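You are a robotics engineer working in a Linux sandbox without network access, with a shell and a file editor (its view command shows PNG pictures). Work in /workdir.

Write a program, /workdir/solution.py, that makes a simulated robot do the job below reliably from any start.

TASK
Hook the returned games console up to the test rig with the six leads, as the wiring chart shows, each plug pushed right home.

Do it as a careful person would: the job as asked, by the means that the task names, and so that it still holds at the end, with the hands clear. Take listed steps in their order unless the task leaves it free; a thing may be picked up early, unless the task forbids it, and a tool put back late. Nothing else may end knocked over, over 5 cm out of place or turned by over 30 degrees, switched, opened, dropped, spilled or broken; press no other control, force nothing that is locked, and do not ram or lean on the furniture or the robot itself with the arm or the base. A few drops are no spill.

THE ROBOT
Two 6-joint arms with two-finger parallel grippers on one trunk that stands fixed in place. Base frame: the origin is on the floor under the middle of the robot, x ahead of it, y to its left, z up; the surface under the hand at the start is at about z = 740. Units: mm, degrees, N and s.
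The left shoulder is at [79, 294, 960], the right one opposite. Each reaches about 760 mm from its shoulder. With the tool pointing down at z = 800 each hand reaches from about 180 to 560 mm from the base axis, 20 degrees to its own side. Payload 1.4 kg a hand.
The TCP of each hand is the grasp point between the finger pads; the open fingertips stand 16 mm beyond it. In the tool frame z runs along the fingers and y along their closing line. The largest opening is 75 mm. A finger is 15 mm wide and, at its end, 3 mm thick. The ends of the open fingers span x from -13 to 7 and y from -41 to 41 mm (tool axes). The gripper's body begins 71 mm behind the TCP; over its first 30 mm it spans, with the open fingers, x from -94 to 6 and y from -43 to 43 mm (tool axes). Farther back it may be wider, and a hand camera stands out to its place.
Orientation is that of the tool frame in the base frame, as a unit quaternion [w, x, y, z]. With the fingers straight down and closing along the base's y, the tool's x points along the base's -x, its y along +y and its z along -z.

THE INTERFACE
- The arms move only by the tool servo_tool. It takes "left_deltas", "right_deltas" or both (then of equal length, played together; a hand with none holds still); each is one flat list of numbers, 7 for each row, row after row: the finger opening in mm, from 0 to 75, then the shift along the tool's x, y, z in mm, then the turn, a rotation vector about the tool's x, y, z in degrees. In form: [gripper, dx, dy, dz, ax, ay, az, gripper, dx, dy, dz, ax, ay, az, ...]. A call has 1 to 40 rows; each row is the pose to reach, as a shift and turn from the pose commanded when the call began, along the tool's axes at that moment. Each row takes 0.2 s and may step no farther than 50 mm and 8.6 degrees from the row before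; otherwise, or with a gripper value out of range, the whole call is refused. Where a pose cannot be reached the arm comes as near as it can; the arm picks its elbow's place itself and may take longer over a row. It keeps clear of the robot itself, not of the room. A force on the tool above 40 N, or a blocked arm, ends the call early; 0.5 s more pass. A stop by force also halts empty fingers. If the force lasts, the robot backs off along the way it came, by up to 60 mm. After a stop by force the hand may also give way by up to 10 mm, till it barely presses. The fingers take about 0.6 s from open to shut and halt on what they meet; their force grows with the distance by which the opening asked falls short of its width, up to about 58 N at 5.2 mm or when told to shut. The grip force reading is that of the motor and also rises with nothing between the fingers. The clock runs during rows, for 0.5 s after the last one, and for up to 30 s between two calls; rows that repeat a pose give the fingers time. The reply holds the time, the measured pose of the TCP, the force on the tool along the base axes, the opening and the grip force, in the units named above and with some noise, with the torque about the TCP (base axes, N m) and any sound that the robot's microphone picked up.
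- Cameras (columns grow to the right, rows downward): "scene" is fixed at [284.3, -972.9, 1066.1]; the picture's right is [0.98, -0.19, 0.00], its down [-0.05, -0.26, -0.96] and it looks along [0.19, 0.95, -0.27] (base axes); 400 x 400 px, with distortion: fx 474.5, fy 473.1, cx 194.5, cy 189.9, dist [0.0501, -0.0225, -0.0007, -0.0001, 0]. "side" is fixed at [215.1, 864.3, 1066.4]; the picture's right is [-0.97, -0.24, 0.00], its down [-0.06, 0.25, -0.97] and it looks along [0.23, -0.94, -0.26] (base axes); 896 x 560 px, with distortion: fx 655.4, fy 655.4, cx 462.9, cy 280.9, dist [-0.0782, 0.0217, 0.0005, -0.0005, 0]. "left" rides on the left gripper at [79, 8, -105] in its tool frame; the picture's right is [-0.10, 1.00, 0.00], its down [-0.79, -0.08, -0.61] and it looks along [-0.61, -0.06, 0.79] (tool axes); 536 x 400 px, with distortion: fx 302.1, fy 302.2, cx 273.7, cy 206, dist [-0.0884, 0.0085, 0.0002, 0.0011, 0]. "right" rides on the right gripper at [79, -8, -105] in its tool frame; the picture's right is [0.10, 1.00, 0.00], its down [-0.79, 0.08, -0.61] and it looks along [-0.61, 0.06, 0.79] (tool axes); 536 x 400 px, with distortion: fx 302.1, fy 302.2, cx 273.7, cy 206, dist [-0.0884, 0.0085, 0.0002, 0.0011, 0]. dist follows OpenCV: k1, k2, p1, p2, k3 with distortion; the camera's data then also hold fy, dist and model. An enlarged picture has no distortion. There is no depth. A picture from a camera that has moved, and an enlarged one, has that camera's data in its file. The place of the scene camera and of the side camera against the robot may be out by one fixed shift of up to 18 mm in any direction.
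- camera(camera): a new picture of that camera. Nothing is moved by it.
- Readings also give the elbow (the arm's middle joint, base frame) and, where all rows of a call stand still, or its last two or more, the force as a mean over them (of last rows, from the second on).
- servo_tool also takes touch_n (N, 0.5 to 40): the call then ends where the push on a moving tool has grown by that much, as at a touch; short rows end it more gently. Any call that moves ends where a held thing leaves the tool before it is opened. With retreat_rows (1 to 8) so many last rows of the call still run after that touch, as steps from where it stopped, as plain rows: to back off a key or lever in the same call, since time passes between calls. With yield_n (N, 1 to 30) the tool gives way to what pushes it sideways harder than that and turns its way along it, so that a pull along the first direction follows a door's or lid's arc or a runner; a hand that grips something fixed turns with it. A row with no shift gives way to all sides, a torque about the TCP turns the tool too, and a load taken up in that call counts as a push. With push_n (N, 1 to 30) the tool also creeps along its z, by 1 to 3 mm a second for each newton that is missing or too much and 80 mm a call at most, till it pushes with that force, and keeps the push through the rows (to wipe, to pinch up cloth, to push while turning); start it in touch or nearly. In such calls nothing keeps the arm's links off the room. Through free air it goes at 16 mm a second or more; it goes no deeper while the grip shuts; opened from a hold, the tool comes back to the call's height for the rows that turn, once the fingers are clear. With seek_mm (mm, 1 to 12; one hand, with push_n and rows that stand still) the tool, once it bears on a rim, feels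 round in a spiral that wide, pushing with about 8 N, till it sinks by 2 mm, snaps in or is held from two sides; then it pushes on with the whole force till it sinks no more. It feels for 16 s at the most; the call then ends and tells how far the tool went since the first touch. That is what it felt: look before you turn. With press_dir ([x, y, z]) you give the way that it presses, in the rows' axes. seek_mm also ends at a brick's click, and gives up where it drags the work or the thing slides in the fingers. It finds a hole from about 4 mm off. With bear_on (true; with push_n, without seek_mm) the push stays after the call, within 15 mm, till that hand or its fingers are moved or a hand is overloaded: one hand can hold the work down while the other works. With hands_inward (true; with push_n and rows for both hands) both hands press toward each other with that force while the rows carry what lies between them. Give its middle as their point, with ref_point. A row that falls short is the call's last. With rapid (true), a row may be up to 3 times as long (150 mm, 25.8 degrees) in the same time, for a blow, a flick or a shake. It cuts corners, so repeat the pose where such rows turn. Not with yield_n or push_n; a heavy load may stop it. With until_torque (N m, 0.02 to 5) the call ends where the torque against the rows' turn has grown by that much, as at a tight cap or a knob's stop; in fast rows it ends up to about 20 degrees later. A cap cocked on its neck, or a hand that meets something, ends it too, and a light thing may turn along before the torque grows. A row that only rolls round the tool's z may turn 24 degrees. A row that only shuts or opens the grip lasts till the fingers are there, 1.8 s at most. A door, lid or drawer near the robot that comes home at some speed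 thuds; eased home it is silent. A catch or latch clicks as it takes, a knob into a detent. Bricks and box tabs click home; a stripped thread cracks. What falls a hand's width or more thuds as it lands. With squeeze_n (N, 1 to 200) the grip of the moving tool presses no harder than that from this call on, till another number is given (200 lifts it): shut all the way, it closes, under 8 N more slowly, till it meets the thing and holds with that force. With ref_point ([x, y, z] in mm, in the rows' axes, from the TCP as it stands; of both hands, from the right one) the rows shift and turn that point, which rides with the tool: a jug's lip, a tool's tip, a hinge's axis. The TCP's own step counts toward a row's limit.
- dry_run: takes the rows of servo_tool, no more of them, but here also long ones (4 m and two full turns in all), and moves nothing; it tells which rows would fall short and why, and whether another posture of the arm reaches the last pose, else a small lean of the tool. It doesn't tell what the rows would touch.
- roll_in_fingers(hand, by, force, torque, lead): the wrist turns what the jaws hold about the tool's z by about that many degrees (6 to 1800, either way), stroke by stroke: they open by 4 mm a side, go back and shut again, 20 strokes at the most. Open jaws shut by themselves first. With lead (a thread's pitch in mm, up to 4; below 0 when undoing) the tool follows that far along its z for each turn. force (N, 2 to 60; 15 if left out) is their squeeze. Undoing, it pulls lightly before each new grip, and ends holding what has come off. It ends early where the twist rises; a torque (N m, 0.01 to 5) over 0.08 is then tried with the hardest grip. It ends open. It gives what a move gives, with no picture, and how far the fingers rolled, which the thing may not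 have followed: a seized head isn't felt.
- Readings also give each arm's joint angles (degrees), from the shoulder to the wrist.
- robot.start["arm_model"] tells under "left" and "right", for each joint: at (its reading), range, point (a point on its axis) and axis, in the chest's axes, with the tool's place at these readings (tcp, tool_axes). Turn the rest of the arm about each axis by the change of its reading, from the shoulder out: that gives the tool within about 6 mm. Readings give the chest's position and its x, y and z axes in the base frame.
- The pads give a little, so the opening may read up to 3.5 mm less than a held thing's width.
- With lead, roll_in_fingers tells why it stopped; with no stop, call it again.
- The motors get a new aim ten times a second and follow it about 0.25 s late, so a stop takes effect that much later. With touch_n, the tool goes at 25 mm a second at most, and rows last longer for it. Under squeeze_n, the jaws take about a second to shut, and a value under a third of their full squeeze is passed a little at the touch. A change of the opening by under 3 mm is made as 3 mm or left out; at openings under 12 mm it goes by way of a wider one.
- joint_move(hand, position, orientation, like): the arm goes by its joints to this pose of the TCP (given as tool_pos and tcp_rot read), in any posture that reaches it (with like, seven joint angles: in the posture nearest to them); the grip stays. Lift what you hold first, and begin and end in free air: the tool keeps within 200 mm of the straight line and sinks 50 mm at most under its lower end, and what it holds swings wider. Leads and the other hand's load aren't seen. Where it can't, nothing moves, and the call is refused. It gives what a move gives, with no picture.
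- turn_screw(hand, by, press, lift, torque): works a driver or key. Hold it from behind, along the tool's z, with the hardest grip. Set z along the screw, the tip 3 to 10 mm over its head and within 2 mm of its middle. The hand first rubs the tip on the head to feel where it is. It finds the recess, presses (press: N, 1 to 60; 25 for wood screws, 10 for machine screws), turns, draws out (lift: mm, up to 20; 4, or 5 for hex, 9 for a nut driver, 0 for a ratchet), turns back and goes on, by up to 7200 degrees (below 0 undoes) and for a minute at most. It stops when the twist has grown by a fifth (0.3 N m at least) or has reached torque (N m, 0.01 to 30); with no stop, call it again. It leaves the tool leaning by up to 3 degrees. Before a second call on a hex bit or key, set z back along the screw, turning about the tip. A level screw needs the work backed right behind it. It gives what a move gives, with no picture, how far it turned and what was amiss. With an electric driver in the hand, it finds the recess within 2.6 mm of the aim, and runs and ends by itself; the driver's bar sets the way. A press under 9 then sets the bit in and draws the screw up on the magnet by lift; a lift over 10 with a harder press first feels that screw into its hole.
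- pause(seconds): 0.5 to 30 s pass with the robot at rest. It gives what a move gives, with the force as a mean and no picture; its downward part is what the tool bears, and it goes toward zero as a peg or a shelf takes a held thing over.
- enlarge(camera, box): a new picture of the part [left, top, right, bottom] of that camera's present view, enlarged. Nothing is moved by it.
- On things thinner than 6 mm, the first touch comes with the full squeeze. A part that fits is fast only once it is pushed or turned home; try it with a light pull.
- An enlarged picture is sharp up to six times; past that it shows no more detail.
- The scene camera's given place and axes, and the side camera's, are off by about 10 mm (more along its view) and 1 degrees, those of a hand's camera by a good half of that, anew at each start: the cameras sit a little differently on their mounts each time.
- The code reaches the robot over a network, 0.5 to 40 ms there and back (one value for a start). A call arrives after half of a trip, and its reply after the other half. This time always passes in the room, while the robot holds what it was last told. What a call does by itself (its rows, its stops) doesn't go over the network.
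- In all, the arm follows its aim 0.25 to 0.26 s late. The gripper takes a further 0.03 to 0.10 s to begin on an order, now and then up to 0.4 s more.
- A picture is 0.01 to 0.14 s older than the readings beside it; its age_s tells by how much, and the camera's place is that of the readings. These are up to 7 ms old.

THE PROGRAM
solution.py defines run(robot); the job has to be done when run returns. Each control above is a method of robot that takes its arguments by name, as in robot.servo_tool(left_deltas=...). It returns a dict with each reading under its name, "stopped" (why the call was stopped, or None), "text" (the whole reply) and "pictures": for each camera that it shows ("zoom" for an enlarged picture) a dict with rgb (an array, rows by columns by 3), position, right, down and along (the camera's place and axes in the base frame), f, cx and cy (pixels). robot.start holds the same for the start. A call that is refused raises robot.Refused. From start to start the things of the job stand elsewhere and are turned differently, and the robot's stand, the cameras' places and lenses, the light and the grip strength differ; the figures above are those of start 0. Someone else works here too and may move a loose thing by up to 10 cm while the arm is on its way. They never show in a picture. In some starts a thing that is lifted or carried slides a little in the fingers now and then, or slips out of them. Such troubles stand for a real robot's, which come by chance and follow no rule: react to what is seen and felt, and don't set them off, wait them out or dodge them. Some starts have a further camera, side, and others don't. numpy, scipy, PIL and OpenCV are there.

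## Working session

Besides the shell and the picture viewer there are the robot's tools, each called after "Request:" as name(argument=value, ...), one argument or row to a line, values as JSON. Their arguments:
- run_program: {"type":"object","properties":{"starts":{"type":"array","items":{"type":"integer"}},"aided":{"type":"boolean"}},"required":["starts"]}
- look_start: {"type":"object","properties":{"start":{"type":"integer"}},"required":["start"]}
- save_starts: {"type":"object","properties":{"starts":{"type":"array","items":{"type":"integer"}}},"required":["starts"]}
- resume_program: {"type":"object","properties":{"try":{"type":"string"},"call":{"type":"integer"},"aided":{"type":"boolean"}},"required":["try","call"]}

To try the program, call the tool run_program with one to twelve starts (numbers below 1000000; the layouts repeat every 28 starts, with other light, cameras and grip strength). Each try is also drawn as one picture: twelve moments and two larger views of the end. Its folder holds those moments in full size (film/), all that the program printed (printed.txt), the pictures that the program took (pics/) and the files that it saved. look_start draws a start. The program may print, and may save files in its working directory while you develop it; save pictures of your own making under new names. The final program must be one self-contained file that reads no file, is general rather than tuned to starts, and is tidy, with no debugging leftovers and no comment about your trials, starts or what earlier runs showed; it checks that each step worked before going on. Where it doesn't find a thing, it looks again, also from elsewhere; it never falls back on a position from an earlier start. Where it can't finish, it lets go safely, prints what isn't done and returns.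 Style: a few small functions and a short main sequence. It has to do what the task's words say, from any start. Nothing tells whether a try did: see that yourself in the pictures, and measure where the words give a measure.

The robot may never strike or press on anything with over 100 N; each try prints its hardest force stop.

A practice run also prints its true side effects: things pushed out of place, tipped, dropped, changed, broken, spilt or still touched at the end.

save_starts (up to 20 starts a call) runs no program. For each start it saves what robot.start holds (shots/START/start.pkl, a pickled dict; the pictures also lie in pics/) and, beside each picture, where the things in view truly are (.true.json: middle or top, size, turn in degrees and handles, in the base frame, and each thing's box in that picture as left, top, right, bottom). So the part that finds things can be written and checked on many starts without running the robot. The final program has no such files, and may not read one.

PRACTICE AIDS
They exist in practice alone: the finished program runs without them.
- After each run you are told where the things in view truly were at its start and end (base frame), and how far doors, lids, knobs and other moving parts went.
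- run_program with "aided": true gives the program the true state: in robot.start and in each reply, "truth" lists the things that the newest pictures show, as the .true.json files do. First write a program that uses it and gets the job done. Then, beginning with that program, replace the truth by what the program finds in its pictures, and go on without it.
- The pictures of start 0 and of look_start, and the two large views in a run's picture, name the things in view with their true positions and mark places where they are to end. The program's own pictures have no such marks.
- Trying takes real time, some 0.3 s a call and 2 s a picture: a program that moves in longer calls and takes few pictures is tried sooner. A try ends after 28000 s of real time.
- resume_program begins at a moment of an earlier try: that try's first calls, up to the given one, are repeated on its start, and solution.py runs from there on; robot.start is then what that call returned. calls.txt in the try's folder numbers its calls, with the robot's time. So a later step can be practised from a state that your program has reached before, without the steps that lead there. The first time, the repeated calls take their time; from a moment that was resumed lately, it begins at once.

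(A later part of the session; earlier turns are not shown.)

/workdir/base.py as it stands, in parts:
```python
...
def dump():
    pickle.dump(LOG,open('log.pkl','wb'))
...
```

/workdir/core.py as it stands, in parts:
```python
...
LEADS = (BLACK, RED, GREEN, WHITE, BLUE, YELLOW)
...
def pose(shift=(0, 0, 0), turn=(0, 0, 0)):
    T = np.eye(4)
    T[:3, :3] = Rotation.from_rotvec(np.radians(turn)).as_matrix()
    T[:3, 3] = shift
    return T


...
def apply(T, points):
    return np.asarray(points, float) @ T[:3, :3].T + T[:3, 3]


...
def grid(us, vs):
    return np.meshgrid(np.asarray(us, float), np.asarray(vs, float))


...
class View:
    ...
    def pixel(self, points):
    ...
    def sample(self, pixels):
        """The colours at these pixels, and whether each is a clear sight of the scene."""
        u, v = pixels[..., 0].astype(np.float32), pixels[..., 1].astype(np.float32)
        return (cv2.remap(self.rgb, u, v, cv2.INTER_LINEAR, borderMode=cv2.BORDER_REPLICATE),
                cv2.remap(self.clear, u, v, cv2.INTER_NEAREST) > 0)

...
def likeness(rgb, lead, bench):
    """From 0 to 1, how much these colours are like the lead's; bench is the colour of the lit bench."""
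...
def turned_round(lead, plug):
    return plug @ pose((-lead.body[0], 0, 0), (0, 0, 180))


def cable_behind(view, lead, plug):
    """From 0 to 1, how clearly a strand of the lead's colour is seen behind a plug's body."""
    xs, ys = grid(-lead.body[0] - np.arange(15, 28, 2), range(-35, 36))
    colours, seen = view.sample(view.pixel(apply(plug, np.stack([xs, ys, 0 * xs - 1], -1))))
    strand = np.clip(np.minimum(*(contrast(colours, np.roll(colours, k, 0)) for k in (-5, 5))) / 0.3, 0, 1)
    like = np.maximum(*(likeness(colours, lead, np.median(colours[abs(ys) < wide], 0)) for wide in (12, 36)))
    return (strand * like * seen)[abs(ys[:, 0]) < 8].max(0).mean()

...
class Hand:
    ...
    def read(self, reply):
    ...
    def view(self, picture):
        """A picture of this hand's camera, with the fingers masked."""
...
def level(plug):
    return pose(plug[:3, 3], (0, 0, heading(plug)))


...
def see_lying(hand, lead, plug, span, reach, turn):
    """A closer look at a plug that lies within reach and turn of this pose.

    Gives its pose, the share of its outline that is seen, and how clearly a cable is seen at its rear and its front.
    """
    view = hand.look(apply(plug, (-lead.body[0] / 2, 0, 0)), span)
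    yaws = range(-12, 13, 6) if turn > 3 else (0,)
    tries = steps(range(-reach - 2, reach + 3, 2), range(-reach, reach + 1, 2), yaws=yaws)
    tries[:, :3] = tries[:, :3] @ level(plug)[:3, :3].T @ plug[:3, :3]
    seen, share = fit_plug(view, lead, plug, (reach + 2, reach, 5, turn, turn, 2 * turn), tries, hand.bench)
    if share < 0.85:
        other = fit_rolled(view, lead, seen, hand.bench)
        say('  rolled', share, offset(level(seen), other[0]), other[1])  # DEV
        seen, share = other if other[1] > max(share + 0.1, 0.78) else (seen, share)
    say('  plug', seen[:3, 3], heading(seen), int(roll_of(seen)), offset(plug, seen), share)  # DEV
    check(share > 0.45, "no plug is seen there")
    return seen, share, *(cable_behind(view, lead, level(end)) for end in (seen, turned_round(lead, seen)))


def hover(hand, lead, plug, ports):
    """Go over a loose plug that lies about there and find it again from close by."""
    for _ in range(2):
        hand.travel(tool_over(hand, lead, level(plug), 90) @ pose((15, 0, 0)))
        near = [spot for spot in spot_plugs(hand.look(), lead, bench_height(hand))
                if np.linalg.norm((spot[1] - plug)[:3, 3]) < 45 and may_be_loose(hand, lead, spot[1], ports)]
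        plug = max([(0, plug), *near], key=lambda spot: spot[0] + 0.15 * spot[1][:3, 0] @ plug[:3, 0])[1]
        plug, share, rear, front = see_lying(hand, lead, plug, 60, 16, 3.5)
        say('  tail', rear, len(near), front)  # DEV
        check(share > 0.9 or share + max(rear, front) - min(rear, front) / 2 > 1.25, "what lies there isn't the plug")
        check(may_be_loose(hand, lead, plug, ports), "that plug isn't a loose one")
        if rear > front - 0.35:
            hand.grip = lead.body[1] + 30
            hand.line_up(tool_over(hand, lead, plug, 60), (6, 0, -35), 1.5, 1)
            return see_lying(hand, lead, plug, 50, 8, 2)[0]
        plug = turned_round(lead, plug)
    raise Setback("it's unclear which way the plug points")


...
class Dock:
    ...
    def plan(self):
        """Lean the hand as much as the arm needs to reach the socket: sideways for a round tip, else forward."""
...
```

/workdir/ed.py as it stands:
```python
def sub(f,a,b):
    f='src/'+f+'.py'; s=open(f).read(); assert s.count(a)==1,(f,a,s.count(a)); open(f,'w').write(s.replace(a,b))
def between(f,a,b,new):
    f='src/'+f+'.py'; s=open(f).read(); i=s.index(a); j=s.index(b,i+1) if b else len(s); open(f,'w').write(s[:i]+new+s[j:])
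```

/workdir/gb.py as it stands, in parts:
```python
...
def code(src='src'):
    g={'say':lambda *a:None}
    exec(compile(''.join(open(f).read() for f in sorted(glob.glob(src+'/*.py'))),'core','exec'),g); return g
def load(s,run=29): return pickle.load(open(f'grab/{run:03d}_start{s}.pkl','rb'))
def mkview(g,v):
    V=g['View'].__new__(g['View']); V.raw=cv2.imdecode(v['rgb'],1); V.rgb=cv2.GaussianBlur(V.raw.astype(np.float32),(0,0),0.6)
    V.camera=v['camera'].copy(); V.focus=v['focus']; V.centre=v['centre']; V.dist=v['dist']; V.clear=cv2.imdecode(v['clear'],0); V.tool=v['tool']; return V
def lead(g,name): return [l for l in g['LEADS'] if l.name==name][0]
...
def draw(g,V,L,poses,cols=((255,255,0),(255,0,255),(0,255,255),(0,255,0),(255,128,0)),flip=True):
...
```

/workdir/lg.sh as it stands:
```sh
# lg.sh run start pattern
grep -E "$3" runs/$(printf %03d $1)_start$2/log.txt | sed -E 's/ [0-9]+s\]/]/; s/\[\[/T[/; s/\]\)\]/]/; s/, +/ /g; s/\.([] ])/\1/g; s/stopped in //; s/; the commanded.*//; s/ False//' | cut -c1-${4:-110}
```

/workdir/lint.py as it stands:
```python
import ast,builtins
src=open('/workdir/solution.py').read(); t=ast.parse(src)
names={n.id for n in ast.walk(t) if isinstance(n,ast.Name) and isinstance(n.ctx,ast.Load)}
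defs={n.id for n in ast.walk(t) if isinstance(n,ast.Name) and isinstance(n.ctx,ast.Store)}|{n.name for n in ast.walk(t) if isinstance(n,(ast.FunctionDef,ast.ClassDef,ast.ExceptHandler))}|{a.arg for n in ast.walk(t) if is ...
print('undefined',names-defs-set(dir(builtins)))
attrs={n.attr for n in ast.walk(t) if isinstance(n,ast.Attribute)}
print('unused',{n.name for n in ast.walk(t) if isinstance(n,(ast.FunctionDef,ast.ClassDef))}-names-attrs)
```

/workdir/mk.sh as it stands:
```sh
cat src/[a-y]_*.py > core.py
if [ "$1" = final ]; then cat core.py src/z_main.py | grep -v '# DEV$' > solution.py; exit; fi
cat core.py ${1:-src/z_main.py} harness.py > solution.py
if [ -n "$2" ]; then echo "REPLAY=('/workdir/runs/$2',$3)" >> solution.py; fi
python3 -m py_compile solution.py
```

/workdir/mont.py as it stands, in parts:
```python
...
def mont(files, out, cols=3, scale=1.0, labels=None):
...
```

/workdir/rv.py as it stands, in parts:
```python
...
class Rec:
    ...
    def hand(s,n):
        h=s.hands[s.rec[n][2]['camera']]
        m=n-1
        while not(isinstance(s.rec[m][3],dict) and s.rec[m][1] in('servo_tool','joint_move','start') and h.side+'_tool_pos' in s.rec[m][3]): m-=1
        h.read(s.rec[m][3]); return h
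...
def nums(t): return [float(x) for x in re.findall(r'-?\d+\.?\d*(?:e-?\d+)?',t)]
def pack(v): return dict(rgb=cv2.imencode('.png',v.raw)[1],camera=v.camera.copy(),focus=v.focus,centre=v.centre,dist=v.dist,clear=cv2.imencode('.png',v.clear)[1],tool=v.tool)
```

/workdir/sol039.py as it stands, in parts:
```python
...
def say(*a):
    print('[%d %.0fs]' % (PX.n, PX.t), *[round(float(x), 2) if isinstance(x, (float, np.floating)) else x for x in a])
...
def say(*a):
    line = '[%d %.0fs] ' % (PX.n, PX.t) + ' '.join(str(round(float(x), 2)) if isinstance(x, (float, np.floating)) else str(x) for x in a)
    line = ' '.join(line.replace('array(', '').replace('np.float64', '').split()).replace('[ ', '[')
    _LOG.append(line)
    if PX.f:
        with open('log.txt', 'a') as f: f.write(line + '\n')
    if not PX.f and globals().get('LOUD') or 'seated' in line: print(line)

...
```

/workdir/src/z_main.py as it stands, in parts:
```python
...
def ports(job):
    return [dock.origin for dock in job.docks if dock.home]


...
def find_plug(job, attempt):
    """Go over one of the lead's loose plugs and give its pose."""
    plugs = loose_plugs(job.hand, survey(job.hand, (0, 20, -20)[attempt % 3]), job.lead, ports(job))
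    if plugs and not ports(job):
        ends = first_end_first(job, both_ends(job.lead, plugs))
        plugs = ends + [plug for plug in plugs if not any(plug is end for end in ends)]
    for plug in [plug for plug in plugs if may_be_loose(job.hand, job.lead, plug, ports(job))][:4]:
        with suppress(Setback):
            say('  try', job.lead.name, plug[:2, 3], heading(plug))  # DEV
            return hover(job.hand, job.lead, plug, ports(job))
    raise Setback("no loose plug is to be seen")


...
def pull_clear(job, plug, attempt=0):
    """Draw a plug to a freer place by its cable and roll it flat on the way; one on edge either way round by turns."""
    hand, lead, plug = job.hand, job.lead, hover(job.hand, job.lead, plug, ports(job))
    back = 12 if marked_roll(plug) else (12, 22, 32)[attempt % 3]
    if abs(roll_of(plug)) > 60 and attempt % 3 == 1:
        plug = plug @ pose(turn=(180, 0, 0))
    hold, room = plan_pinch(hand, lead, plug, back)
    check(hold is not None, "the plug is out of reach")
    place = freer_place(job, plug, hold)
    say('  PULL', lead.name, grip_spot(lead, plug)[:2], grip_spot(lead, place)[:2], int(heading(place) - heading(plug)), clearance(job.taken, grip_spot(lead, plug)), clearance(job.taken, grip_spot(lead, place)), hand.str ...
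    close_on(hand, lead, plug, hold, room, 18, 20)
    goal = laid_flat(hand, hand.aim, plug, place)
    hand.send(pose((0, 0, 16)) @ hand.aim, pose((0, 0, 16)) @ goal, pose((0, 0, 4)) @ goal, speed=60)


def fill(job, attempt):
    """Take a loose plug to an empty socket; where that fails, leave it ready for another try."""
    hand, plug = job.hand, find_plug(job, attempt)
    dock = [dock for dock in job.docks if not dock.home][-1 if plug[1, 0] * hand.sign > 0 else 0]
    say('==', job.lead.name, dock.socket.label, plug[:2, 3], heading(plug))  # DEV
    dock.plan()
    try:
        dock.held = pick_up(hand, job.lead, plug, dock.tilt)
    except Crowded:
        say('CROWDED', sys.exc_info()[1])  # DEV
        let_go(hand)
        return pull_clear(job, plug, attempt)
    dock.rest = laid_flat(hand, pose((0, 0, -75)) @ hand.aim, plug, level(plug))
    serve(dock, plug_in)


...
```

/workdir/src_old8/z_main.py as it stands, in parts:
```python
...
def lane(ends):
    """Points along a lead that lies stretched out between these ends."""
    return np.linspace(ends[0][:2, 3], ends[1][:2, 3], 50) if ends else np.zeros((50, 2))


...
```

View /workdir/tmp/a.png

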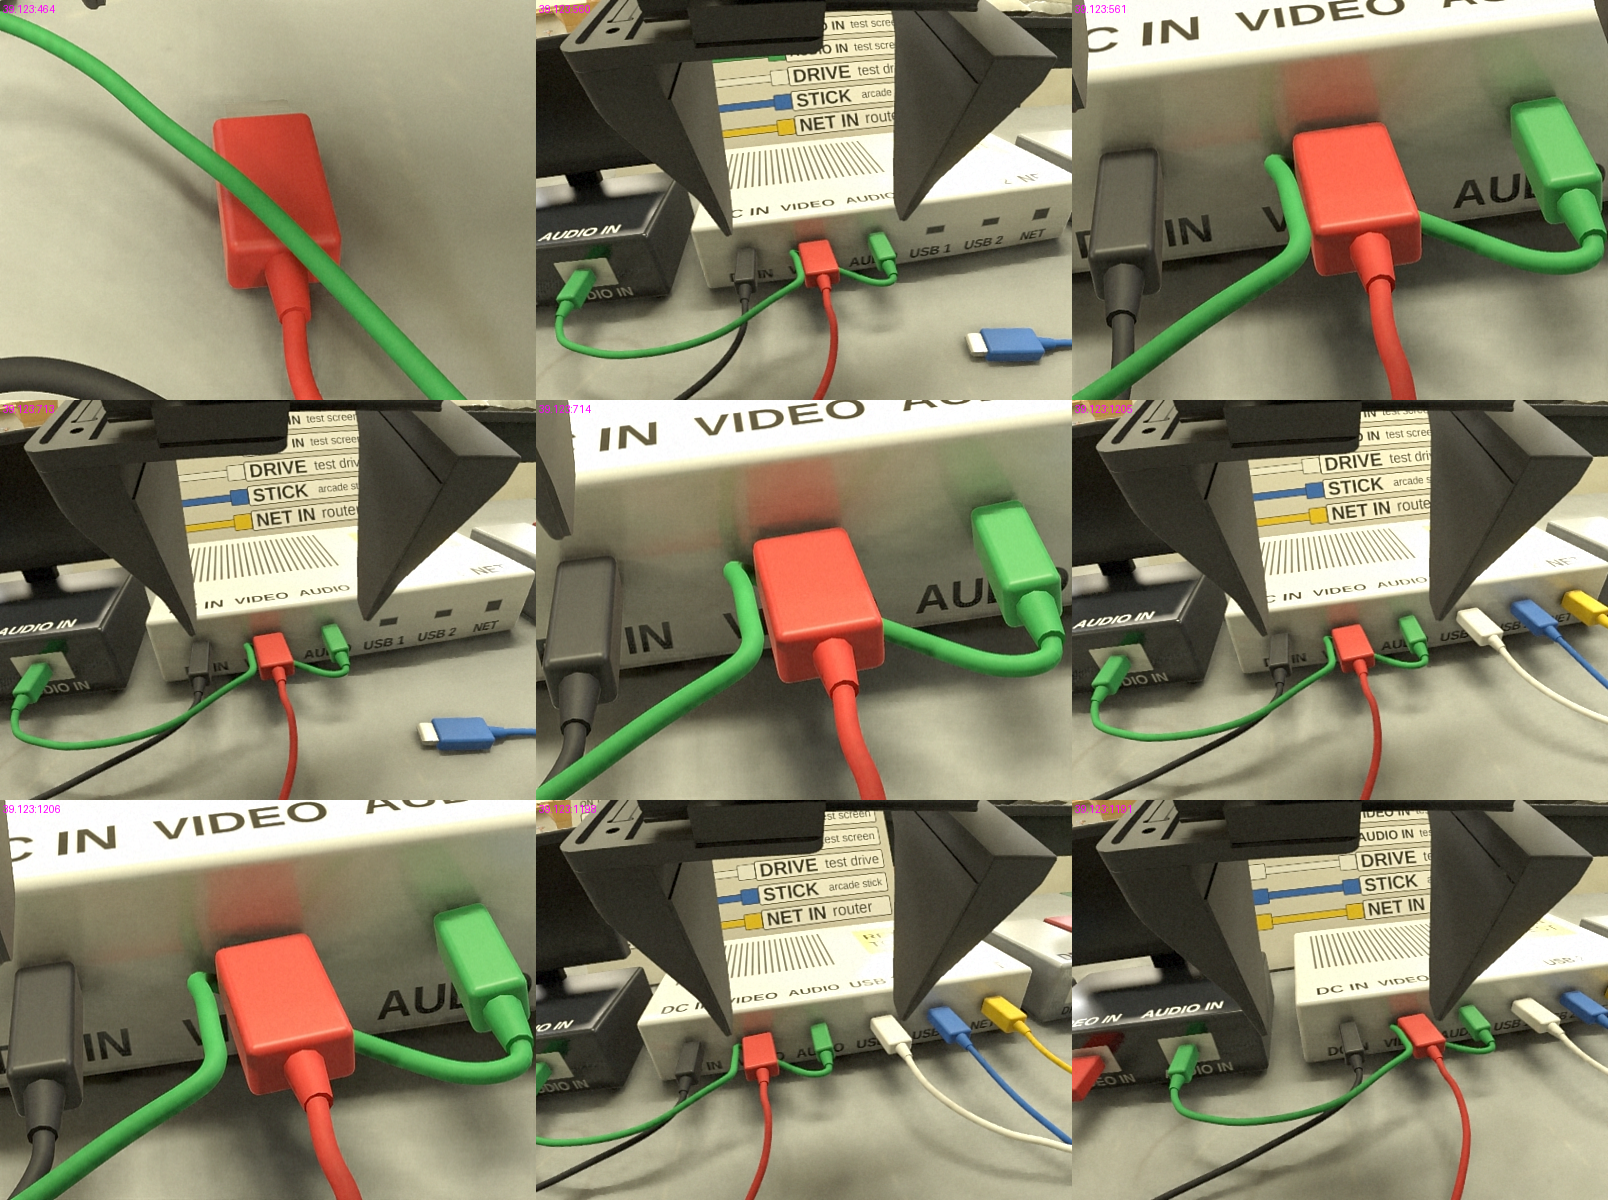

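```bash
cd /workdir && cat rv.py t79.py mont.py; ls runs | sed 's/_start.*//' | uniq -c | tail -8; df -h /workdir | tail -1
```

```text
"""views straight from a record: R=Rec(g,run); R.view(n), R.hand(n), R.log"""
import numpy as np, cv2, pickle, re, types
H={'np':np,'cv2':cv2}
exec(open('harness.py').read().split('class EndOfRecord')[0],H)
class Rec:
    def __init__(s,g,run):
        s.g=g; s.run=run; s.rec={e[0]:e for e in H['load_rec']('runs/'+run)}
        robot=types.SimpleNamespace(start=H['_unpack'](s.rec[0][3]))
        s.hands={k:g['Hand'](robot,k) for k in('left','right')}
        for k,h in s.hands.items():
            ns=[n for n,e in s.rec.items() if e[1]=='camera' and e[2]['camera']==k][:3]
            h.find_fingertips([s.view(n) for n in ns])
        s.log=[(int(l[1:].split()[0]),l.split('] ',1)[1].strip()) for l in open(f'runs/{run}/log.txt') if l.startswith('[')]
    def hand(s,n):
        h=s.hands[s.rec[n][2]['camera']]
        m=n-1
        while not(isinstance(s.rec[m][3],dict) and s.rec[m][1] in('servo_tool','joint_move','start') and h.side+'_tool_pos' in s.rec[m][3]): m-=1
        h.read(s.rec[m][3]); return h
    def view(s,n):
        h=s.hand(n); p=list(H['_unpack'](s.rec[n][3])['pictures'].values())[0]; v=h.view(p); v.raw=p['rgb']; return v
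    def truth(s,n,name):
        t=s.rec[n][3].get('truth'); t=t['things'] if isinstance(t,dict) else t or []
        return [(np.array(x['centre']),x.get('yaw',0)+90,x.get('tilt')) for x in t if x['name']==name+' plug']
def nums(t): return [float(x) for x in re.findall(r'-?\d+\.?\d*(?:e-?\d+)?',t)]
def pack(v): return dict(rgb=cv2.imencode('.png',v.raw)[1],camera=v.camera.copy(),focus=v.focus,centre=v.centre,dist=v.dist,clear=cv2.imencode('.png',v.clear)[1],tool=v.tool)
"""collect hover views"""
import sys,glob,os,pickle
from gb import *; from rv import *
g=code(); out=[]
for d in sorted(glob.glob('runs/034*')+glob.glob('runs/037*')+glob.glob('runs/029*')+glob.glob('runs/038*')):
    R=Rec(g,os.path.basename(d)); name=None
    for i,(n,t) in enumerate(R.log):
        if t.startswith(('try ','== room')): name=[w for w in t.split() if w in('black','red','green','white','blue','yellow')][0]
        if t.startswith('tail'):
            p=nums(R.log[i-1][1]); v=R.view(n)
            out.append(dict(run=R.run,n=n,lead=name,plug=g['pose'](p[:3],(0,0,p[3])),roll=p[4],share=p[-1],tail=nums(t)[0],near=nums(t)[1],view=pack(v),wide=pack(R.view(n-1)),bench=R.hand(n).bench,truth=R.truth(n,name)))
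    print(R.run,len(out),flush=True)
pickle.dump(out,open('grab/hover.set','wb'))
import sys, numpy as np
from PIL import Image, ImageDraw
def mont(files, out, cols=3, scale=1.0, labels=None):
    ims=[f if isinstance(f,Image.Image) else (Image.fromarray(f) if isinstance(f,np.ndarray) else Image.open(f).convert('RGB')) for f in files]
    ims=[i.resize((int(i.width*scale),int(i.height*scale)),Image.LANCZOS) for i in ims]
    w=max(i.width for i in ims);h=max(i.height for i in ims)
    rows=(len(ims)+cols-1)//cols
    M=Image.new('RGB',(w*cols,h*rows))
    for k,i in enumerate(ims):
        M.paste(i,((k%cols)*w,(k//cols)*h))
        l=labels[k] if labels else (files[k][-24:] if isinstance(files[k],str) else str(k))
        ImageDraw.Draw(M).text(((k%cols)*w+3,(k//cols)*h+3),l,fill=(255,0,255))
    M.save(out)
if __name__=='__main__':
    mont(sys.argv[4:],sys.argv[1],int(sys.argv[2]),float(sys.argv[3]))
      1 032
      1 033
     12 034
     12 035
      2 036
     12 037
     12 038
     12 039
/dev/vda        252G   23G   59G  28% /
```

```bash
cd /workdir && cat gb.py && cat > t88.py <<'E'
"""collect pick views: last hover view and close_on view"""
import sys,glob,os,pickle
from gb import *; from rv import *
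g=code(); out=[]
for d in sorted(sum((glob.glob(f'runs/{r:03d}*') for r in (34,35,37,38,39)),[])):
    R=Rec(g,os.path.basename(d))
    for i,(n,t) in enumerate(R.log):
        if t.startswith('== ') and t.split()[1] in('black','red','green','white','blue','yellow'):
            name=t.split()[1]; e=dict(run=R.run,n=n,lead=name,what=t)
            p=nums(R.log[i-1][1]); assert R.log[i-1][1].startswith('plug')
            e['plug']=g['pose'](p[:3],(0,0,p[3]))@g['pose'](turn=(p[4],0,0)); e['view']=pack(R.view(n)); e['bench']=R.hand(n).bench
            for m,u in R.log[i+1:i+12]:
                if u.startswith('plug'):
                    p=nums(u); e['plug2']=g['pose'](p[:3],(0,0,p[3]))@g['pose'](turn=(p[4],0,0)); e['view2']=pack(R.view(m)); break
                if u.startswith(('CROWD','FAILED')): break
            for m,u in R.log[i+1:i+40]:
                if u.startswith('held'): e['view3']=pack(R.view(m)); break
                if u.startswith(('CROWD','FAILED')): break
            out.append(e)
    print(R.run,len(out),flush=True)
pickle.dump(out,open('grab/pick.set','wb'))
E
time python3 t88.py | tail -3; cat t80.py
```

```text
import pickle, numpy as np, cv2, glob, sys
from mont import mont
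np.set_printoptions(precision=1, suppress=True, linewidth=200)
def code(src='src'):
    g={'say':lambda *a:None}
    exec(compile(''.join(open(f).read() for f in sorted(glob.glob(src+'/*.py'))),'core','exec'),g); return g
def load(s,run=29): return pickle.load(open(f'grab/{run:03d}_start{s}.pkl','rb'))
def mkview(g,v):
    V=g['View'].__new__(g['View']); V.raw=cv2.imdecode(v['rgb'],1); V.rgb=cv2.GaussianBlur(V.raw.astype(np.float32),(0,0),0.6)
    V.camera=v['camera'].copy(); V.focus=v['focus']; V.centre=v['centre']; V.dist=v['dist']; V.clear=cv2.imdecode(v['clear'],0); V.tool=v['tool']; return V
def lead(g,name): return [l for l in g['LEADS'] if l.name==name][0]
E=[(0,1),(0,2),(0,4),(1,3),(1,5),(2,3),(2,6),(3,7),(4,5),(4,6),(5,7),(6,7)]
def draw(g,V,L,poses,cols=((255,255,0),(255,0,255),(0,255,255),(0,255,0),(255,128,0)),flip=True):
    im=np.ascontiguousarray((255*(V.raw/255)**.8).astype(np.uint8))
    for T,c in zip(poses,cols*9):
        p=V.pixel(g['apply'](T,g['body_corners'](L)))
        for a,b in E: cv2.line(im,tuple(np.int32(p[a]*16)),tuple(np.int32(p[b]*16)),c,1,cv2.LINE_AA,4)
        q=V.pixel(g['apply'](T,[(0,0,0),(L.tip,0,0)])); cv2.line(im,tuple(np.int32(q[0]*16)),tuple(np.int32(q[1]*16)),c,1,cv2.LINE_AA,4)
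    im=cv2.resize(im,(536,400),interpolation=cv2.INTER_AREA)
    return im[::-1,::-1].copy() if flip else im
039_start136 647
039_start137 659
039_start138 672
import sys,pickle
from gb import *
g=code(); globals().update({k:g[k] for k in('apply','pose','likeness','grid','heading','unit','contrast','turned_round')})
S=pickle.load(open('grab/hover.set','rb'))
def cb(view,lead,plug,k=5,c=0.3,mode=0):
    if mode==0: return g['cable_behind'](view,lead,plug)
    xs, ys = grid(-lead.body[0] - np.arange(15, 28, 2), range(-8-k, 9+k))
    colours, seen = view.sample(view.pixel(apply(plug, np.stack([xs, ys, 0 * xs - 1], -1))))
    middle, sides = colours[k:-k], np.array([colours[:-2*k], colours[2*k:]])
    strand = np.clip(contrast(middle, sides).min(0) / c, 0, 1) * likeness(middle, lead, sides).max(0)
    return (strand * seen[k:-k]).max(0).mean()
A=((5,.3,0),)*4
for e in S:
    L=lead(g,e['lead']); v=mkview(g,e['view']); p=e['plug']
    mid=apply(p,(-L.body[0]/2,0,0)); kind='?'
    if e['truth']:
        c,y,t=min(e['truth'],key=lambda t:np.linalg.norm(t[0][:2]-mid[:2])); d=np.linalg.norm(c[:2]-mid[:2]); a=abs((y-heading(p)+180)%360-180)
        kind='none' if d>35 else 'ok' if a<30 else 'rev' if a>150 else 'askew'
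    elif e['lead']!='yellow': kind='none'
    e['kind']=kind
    e['r']=[[cb(v,L,q,*a) for q in(p,turned_round(L,p))] for a in A]
def val(e,k): r=e['r'][k]; return e['share']+max(r)-0.5*min(r)
def ok(e,k): return val(e,k)>1.25 and e['r'][k][0]>e['r'][k][1]-.35
for k in range(4):
    print(k,{(kind,pl):(int(sum(ok(e,k) for e in S if e['kind']==kind and (e['lead']in('black','white'))==pl)),sum(e['kind']==kind and (e['lead']in('black','white'))==pl for e in S)) for kind,pl in(('ok',1),('none',1),('ok',0),('?',0))})
for e in S:
    if e['kind'] in('ok','?') and not all(ok(e,k) for k in(1,2)) or e['kind']=='none' and e['lead'] in('black','white') and any(val(e,k)>1.2 for k in(1,2)):
        print(e['run'],e['n'],e['lead'],e['kind'],e['share'],[np.round(np.float64(r),2).tolist() for r in e['r']])
real	1m11.051s
user	1m4.831s
sys	0m5.212s
```

```bash
cd /workdir && cat > t89.py <<'E'
import sys,pickle
from gb import *
g=code(); globals().update({k:g[k] for k in('apply','pose','likeness','grid','heading','unit','contrast','LEADS','PLAIN')})
S=pickle.load(open('grab/pick.set','rb'))
def across(view,lead,plug,bench):
    length,width,height=lead.body
    xs,ys=grid(np.arange(4-length,lead.tip,0.5),np.linspace(2-width/2,width/2-2,5))
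    colours,seen=view.sample(view.pixel(apply(plug,np.stack([xs,ys,0*xs+height/2],-1))))
    out={}
    for o in LEADS:
        if o is lead: continue
        like=likeness(colours,o,bench)*seen
        run=cv2.erode(np.float32(like),np.ones((1,5)),borderValue=0)
        out[o.name]=(np.median(run[:,xs[0]<-3].max(1)),np.median(run[:,xs[0]>=-3].max(1)))
    return out
for e in S:
    L=lead(g,e['lead']); e['s']=across(mkview(g,e['view']),L,e['plug'],e['bench'])
for a in LEADS:
    for b in LEADS:
        if a is b: continue
        E=[e for e in S if e['lead']==a.name]
        for k in (0,1):
            v=np.array([e['s'][b.name][k] for e in E]); 
            if v.max()>0.5: print(a.name,b.name,'body' if k==0 else 'tip',len(v),(v>0.5).sum(),(v>0.9).sum(),[(E[i]['run'][1:].replace('_start','.'),E[i]['n'],round(float(v[i]),2)) for i in np.argsort(-v)[:4] if v[i]>.5])
E
python3 t89.py
```

```text
black white tip 116 26 6 [('34.67', 370, 1.0), ('34.87', 750, 1.0), ('38.101', 307, 1.0), ('39.115', 728, 1.0)]
red black body 116 1 1 [('34.95', 402, 1.0)]
red black tip 116 10 8 [('34.93', 217, 1.0), ('34.93', 253, 1.0), ('34.95', 338, 1.0), ('34.93', 1608, 1.0)]
red green body 116 5 5 [('34.110', 309, 1.0), ('34.110', 268, 1.0), ('37.54', 314, 1.0), ('39.138', 595, 1.0)]
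red green tip 116 4 4 [('37.54', 271, 1.0), ('37.54', 229, 1.0), ('39.138', 548, 1.0), ('38.93', 287, 1.0)]
red white tip 116 36 22 [('34.110', 309, 1.0), ('34.110', 268, 1.0), ('34.69', 222, 1.0), ('34.66', 216, 1.0)]
red yellow tip 116 2 0 [('34.77', 128, 0.64), ('39.123', 633, 0.53)]
green black tip 104 3 3 [('37.50', 559, 1.0), ('39.117', 165, 1.0), ('39.134', 709, 1.0)]
green white tip 104 26 2 [('34.87', 456, 1.0), ('39.136', 123, 1.0), ('39.136', 192, 0.89), ('38.69', 154, 0.89)]
white black tip 125 14 7 [('34.69', 1040, 1.0), ('34.69', 1144, 1.0), ('34.69', 965, 1.0), ('37.41', 784, 1.0)]
white blue body 125 2 2 [('34.69', 965, 1.0), ('38.101', 1288, 1.0)]
blue black tip 101 13 6 [('34.101', 634, 1.0), ('37.40', 1127, 1.0), ('37.45', 962, 1.0), ('39.117', 374, 1.0)]
blue white body 101 1 1 [('37.33', 801, 0.94)]
blue white tip 101 34 22 [('34.101', 539, 1.0), ('34.101', 600, 1.0), ('34.110', 1126, 1.0), ('34.107', 659, 1.0)]
yellow black tip 110 6 1 [('37.32', 811, 1.0), ('37.40', 1255, 0.87), ('34.110', 871, 0.63), ('39.117', 636, 0.63)]
yellow white tip 110 57 42 [('34.107', 777, 1.0), ('34.66', 636, 1.0), ('34.67', 560, 1.0), ('34.66', 704, 1.0)]
yellow blue body 110 2 2 [('34.101', 698, 1.0), ('38.46', 864, 1.0)]
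yellow blue tip 110 3 1 [('34.110', 970, 1.0), ('37.41', 629, 0.54), ('34.95', 609, 0.52)]
```

```bash
cd /workdir && cat > t90.py <<'E'
exec(open('t89.py').read().split('for a in LEADS:')[0])
ims=[];lab=[]
for e in S:
    hit=[(n,k) for n,v in e['s'].items() for k in (0,1) if v[k]>0.6 and (k==0 or n not in('black','white'))]
    if hit:
        L=lead(g,e['lead']); 
        ims.append(draw(g,mkview(g,e['view']),L,[e['plug']])); lab.append(f"{e['run'][1:]} {e['n']} {hit} {'held' if 'view3' in e else ''}")
        if 'view3' in e: ims.append(draw(g,mkview(g,e['view3']),L,[])); lab.append('-> held')
print(len(ims)); mont(ims,'tmp/a.png',6,0.55,lab)
E
python3 t90.py
```

```text
26
```

View /workdir/tmp/a.png

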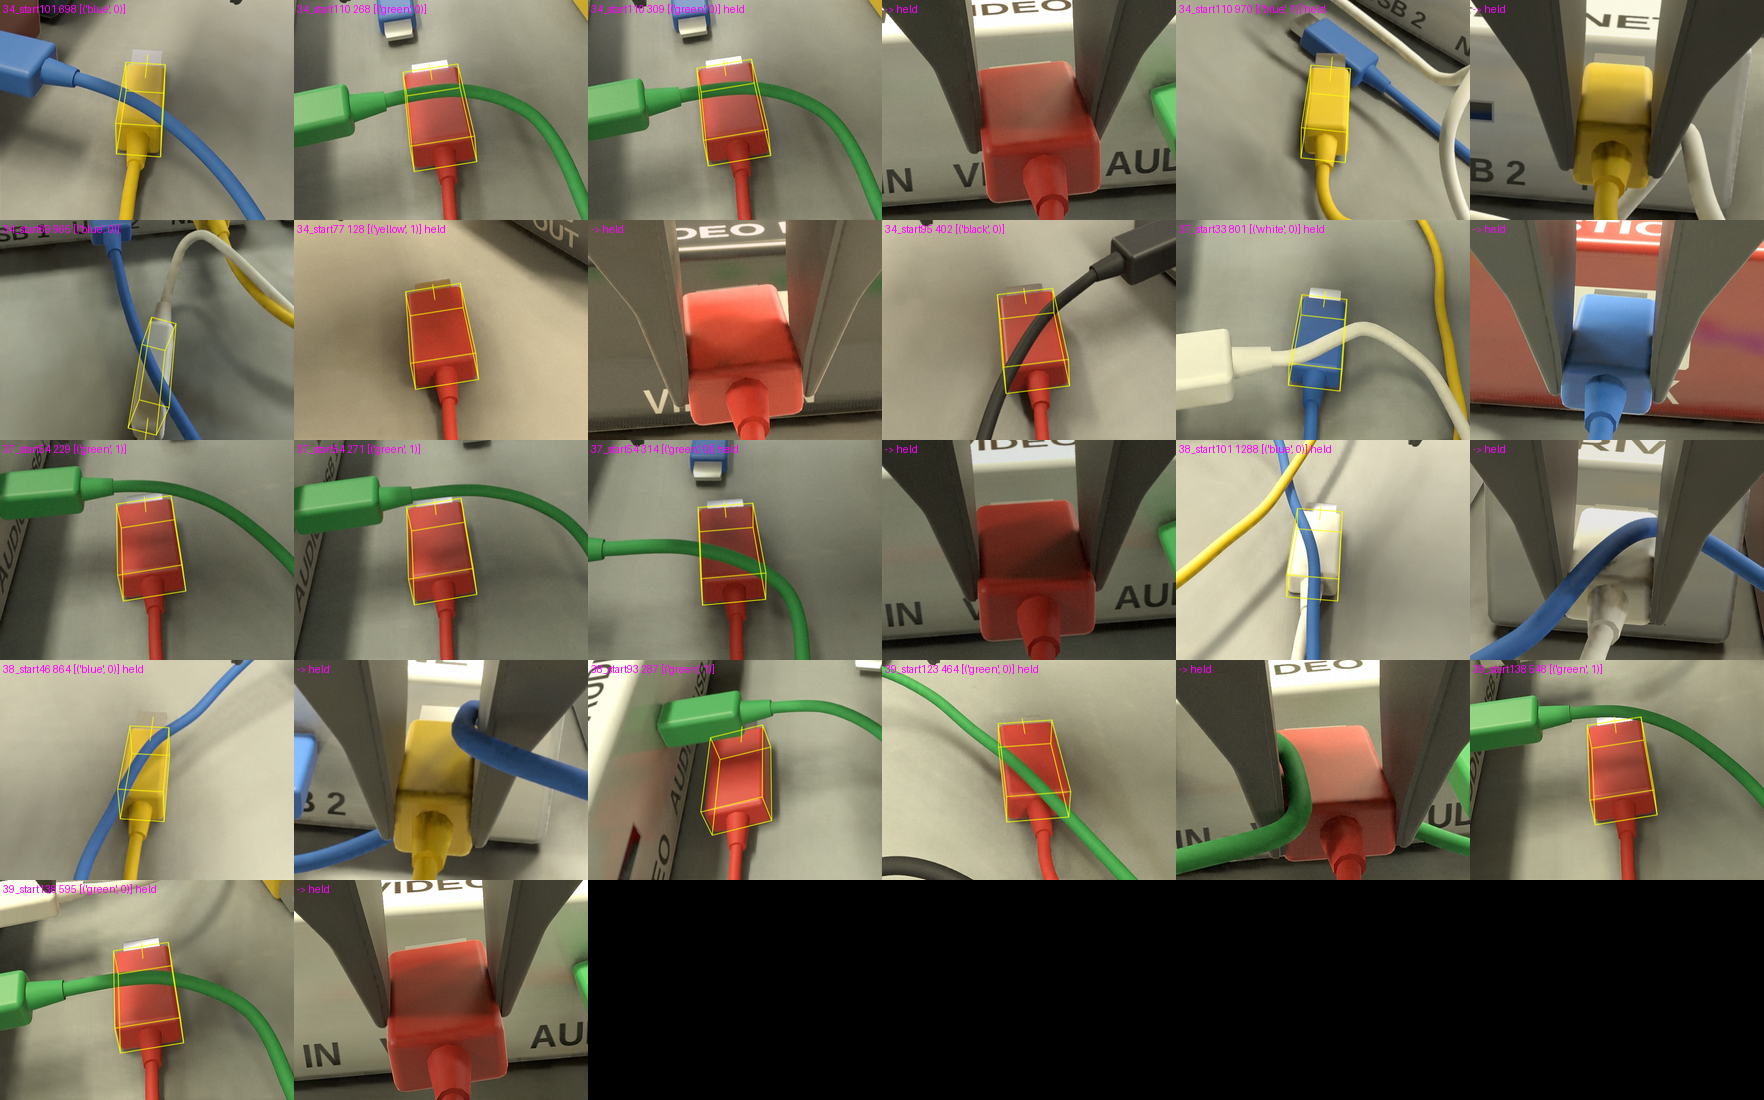

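```bash
cd /workdir && cat > t91.py <<'E'
import sys,pickle
from gb import *
g=code(); globals().update({k:g[k] for k in('apply','pose','likeness','grid','heading','unit','contrast','LEADS','PLAIN')})
S=pickle.load(open('grab/pick.set','rb'))
def covered(view,lead,plug,bench):
    length,width,height=lead.body
    xs,ys=grid(np.arange(-length,-length/2,0.5),np.arange(-width/2,width/2,0.5))
    colours=view.sample(view.pixel(apply(plug,np.stack([xs,ys,0*xs+height/2],-1))))[0]
    return max((float(cv2.blur(np.float32(likeness(colours,o,bench)),(7,7))[3:-3,3:-3].max()),o.name) for o in LEADS if o is not lead)
for e in S: e['s']=covered(mkview(g,e['view']),lead(g,e['lead']),e['plug'],e['bench'])
S.sort(key=lambda e:-e['s'][0])
print([(round(e['s'][0],2)) for e in S[:40]])
mont([draw(g,mkview(g,e['view']),lead(g,e['lead']),[e['plug']]) for e in S[:24]],'tmp/a.png',6,0.5,[f"{e['run'][1:]} {e['n']} {e['s'][0]:.2f} {e['s'][1]} {'held' if 'view3' in e else ''}" for e in S[:24]])
E
python3 t91.py
```

```text
[1.0, 1.0, 1.0, 1.0, 1.0, 1.0, 1.0, 1.0, 1.0, 1.0, 1.0, 1.0, 1.0, 1.0, 1.0, 0.99, 0.99, 0.99, 0.98, 0.96, 0.94, 0.88, 0.87, 0.76, 0.73, 0.72, 0.72, 0.65, 0.61, 0.52, 0.51, 0.48, 0.47, 0.45, 0.44, 0.44, 0.43, 0.43, 0.43, 0.43]
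```

View /workdir/tmp/a.png

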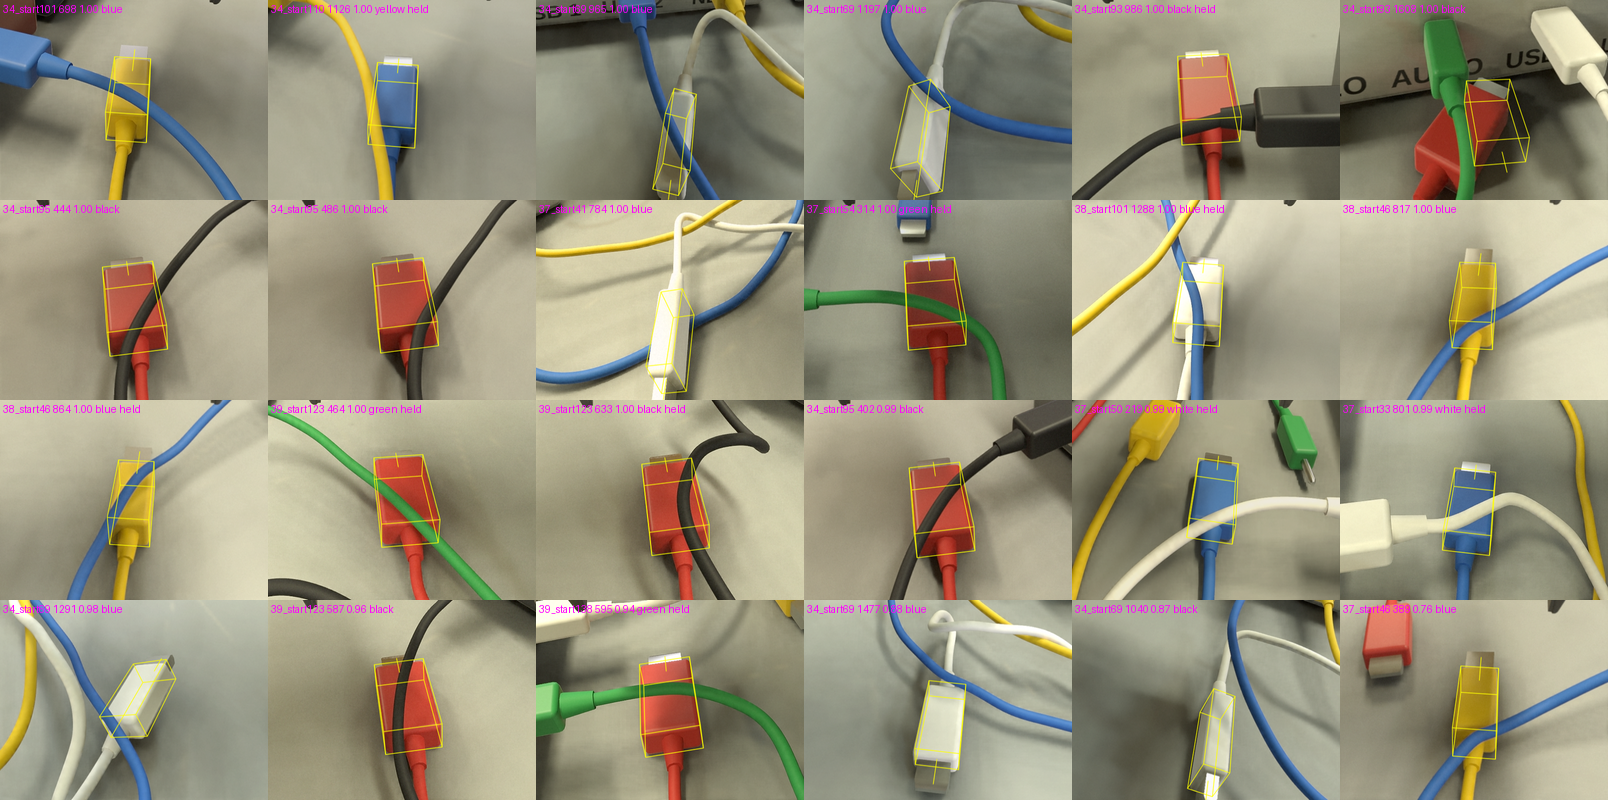

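```bash
cd /workdir && cp -r src src_old9 && cat > tmp/e.py <<'E'
from ed import *
sub('d_spot','''def cable_behind(view, lead, plug):''','''def cable_over(view, lead, plug, bench):
    """The share of a plug's length along which another lead's cable is seen on top of it."""
    length, width, height = lead.body
    xs, ys = grid(np.arange(-length, 0, 0.5), np.arange(-width / 2, width / 2, 0.5))
    colours = view.sample(view.pixel(apply(plug, np.stack([xs, ys, 0 * xs + height / 2], -1))))[0]
    likes = [cv2.blur(np.float32(likeness(colours, other, bench)), (7, 7)) for other in LEADS if other is not lead]
    return (np.max(likes, 0)[3:-3] > 0.7).any(0).mean()


def cable_behind(view, lead, plug):''')
E
PYTHONPATH=. python3 tmp/e.py && cat > t91.py <<'E'
import sys,pickle
from gb import *
g=code()
S=pickle.load(open('grab/pick.set','rb'))
for e in S: e['s']=g['cable_over'](mkview(g,e['view']),lead(g,e['lead']),e['plug'],e['bench'])
S.sort(key=lambda e:-e['s'])
print([(round(float(e['s']),2)) for e in S[:40]])
mont([draw(g,mkview(g,e['view']),lead(g,e['lead']),[e['plug']]) for e in S[:30]],'tmp/a.png',6,0.45,[f"{e['run'][1:]} {e['n']} {e['s']:.2f} {'held' if 'view3' in e else ''}" for e in S[:30]])
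E
python3 t91.py
```

```text
[1.0, 1.0, 1.0, 1.0, 1.0, 1.0, 1.0, 0.78, 0.63, 0.62, 0.62, 0.59, 0.54, 0.44, 0.43, 0.43, 0.27, 0.26, 0.25, 0.24, 0.23, 0.22, 0.22, 0.19, 0.19, 0.13, 0.13, 0.12, 0.08, 0.07, 0.06, 0.05, 0.03, 0.03, 0.03, 0.03, 0.03, 0.03, 0.0, 0.0]
```

View /workdir/tmp/a.png

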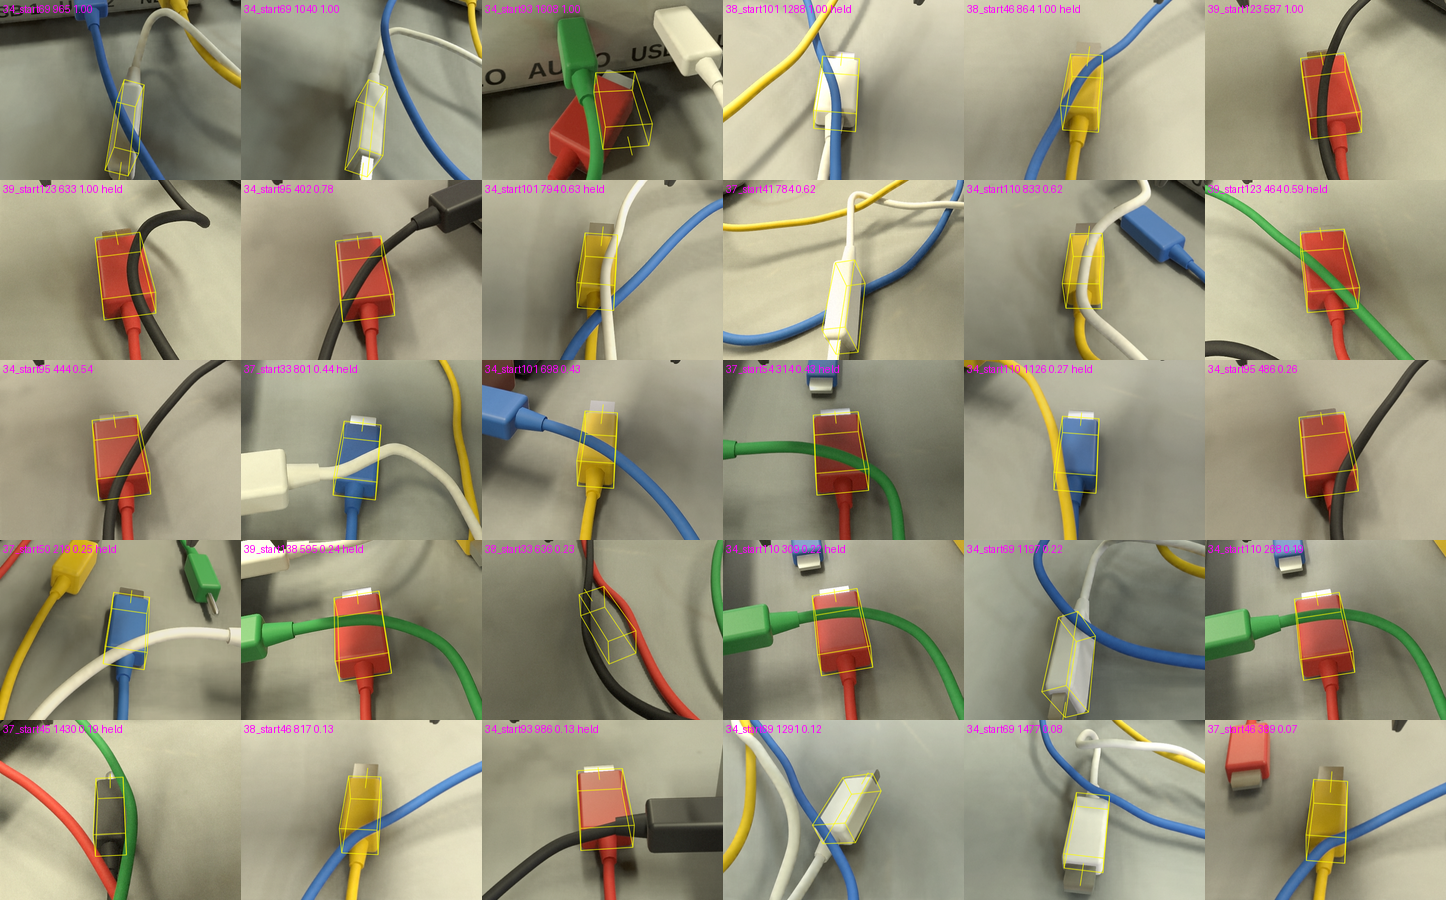

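```bash
cd /workdir && cat > tmp/e.py <<'E'
from ed import *
sub('g_pick','''    """A closer look at a plug that lies within reach and turn of this pose.

    Gives its pose, the share of its outline that is seen, and how clearly a cable is seen at its rear and its front.
    """
''','''    """The pose of a plug that lies within reach and turn of this one, the share of its outline seen, and the view."""
''')
sub('g_pick','''    return seen, share, *(cable_behind(view, lead, level(end)) for end in (seen, turned_round(lead, seen)))
''','''    return seen, share, view
''')
sub('g_pick','''    """Go over a loose plug that lies about there and find it again from close by."""''','''    """Go over a loose plug that lies about there.  Gives its pose from close by, and whether a cable runs along it."""''')
sub('g_pick','''        plug, share, rear, front = see_lying(hand, lead, plug, 60, 16, 3.5)
''','''        plug, share, view = see_lying(hand, lead, plug, 60, 16, 3.5)
        rear, front = (cable_behind(view, lead, level(end)) for end in (plug, turned_round(lead, plug)))
''')
sub('g_pick','''            return see_lying(hand, lead, plug, 50, 8, 2)[0]
''','''            plug, _, view = see_lying(hand, lead, plug, 50, 8, 2)
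            return plug, cable_over(view, lead, plug, hand.bench) > 0.5
''')
sub('z_main','''    """Go over one of the lead's loose plugs and give its pose."""''','''    """Go over one of the lead's loose plugs.  Gives its pose, and whether another cable runs along it."""''')
sub('z_main','''    hand, lead, plug = job.hand, job.lead, hover(job.hand, job.lead, plug, ports(job))
''','''    hand, lead, plug = job.hand, job.lead, hover(job.hand, job.lead, plug, ports(job))[0]
''')
sub('z_main','''    hand, plug = job.hand, find_plug(job, attempt)
''','''    hand, (plug, covered) = job.hand, find_plug(job, attempt)
''')
sub('z_main','''    dock.plan()
    try:
''','''    if covered and attempt < 4:
        say('CROWDED covered')  # DEV
        job.taken.extend(lane([plug @ pose((x, 0, 0)) for x in (40, -100)]))
        return pull_clear(job, plug, attempt)
    dock.plan()
    try:
''')
E
PYTHONPATH=. python3 tmp/e.py && sh lg.sh 39 123 'PULL|order|under|== room' 200; sh mk.sh src/z_main.py 039_start123 464 && python3 lint.py; cat runs/039_start123/calls.txt | sed -n 462,468p | cut -c1-150
```

```text
[62] under [('black' 'red')]
[62] order ['black' 'green' 'red' 'yellow' 'blue' 'white'] [('black' 'red' 5618)]
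[62] == room red [486.5 73.5]
[67] PULL red [489.7 99.9] [455.1 79.9] 0 2.99 28.61 -50.83 -54.56
[111] PULL black [516.3 323.6] [451.3 361.1] 0 30.21 35.13 -22.66 -28.66
[226] PULL black [474.7 89.9] [453 102.4] 0 12.06 33.46 -63.56 -57.96
undefined set()
unused {'__enter__', '__init__', '__getattr__', 'live', '__exit__'}
462 608.1 s enlarge
463 612.3 s servo_tool
464 612.3 s enlarge
465 615.3 s servo_tool
466 615.3 s enlarge
467 616.5 s servo_tool
468 617.4 s servo_tool
```

Request:
resume_program(
  try="039_start123",
  call=464,
  aided=true,
)

```text
start 123: the program ran to its end; ended at 1479 s after 616 calls; force stops 0; side effects: none; picture: runs/040_start123/film.png
truly, at the start (base frame, mm): black lead middle [504.0, 122.0, 742.0]; black plug middle [509.0, 330.0, 746.0], turned -1.0 degrees; black plug middle [500.0, -87.0, 746.0], turned 179.0 degrees; red lead middle [486.0, 299.0, 742.0]; red plug middle [484.0, 507.0, 746.0], turned 1.0 degrees; red plug middle [488.0, 92.0, 746.0], turned -179.0 degrees; green lead middle [387.0, 219.0, 743.0]; green plug middle [382.0, 387.0, 746.0], turned 2.0 degrees; green plug middle [392.0, 51.0, 746.0], turned -178.0 degrees; white lead middle [335.0, -178.0, 742.0]; white plug middle [331.0, -15.0, 745.0], turned 1.0 degrees; white plug middle [338.0, -342.0, 745.0], turned -179.0 degrees; blue lead middle [397.0, -227.0, 742.0]; blue plug middle [456.0, -27.0, 745.0], turned -13.0 degrees; blue plug middle [341.0, -427.0, 745.0], turned 164.0 degrees; yellow lead middle [429.0, -271.0, 744.0]
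truly, at the end (base frame, mm): black lead middle [440.0, 269.0, 761.0]; black plug middle [518.0, 416.0, 775.0], turned -88.0 degrees; black plug middle [520.0, 122.0, 774.0], turned -91.0 degrees; red lead middle [425.0, 199.0, 755.0]; red plug middle [517.0, 312.0, 774.0], turned -90.0 degrees; red plug middle [518.0, 75.0, 774.0], turned -86.0 degrees; green lead middle [454.0, 127.0, 771.0]; green plug middle [523.0, 237.0, 774.0], turned -89.0 degrees; green plug middle [524.0, 30.0, 774.0], turned -90.0 degrees; white lead middle [443.0, -112.0, 765.0]; white plug middle [520.0, -16.0, 774.0], turned -89.0 degrees; white plug middle [518.0, -205.0, 774.0], turned -89.0 degrees; blue lead middle [425.0, -180.0, 755.0]; blue plug middle [520.0, -62.0, 774.0], turned -89.0 degrees; blue plug middle [518.0, -305.0, 774.0], turned -91.0 degrees; yellow lead middle [444.0, -259.0, 755.0]
[1035 1418s] seated 12
[1080 1479s] seated 12
```

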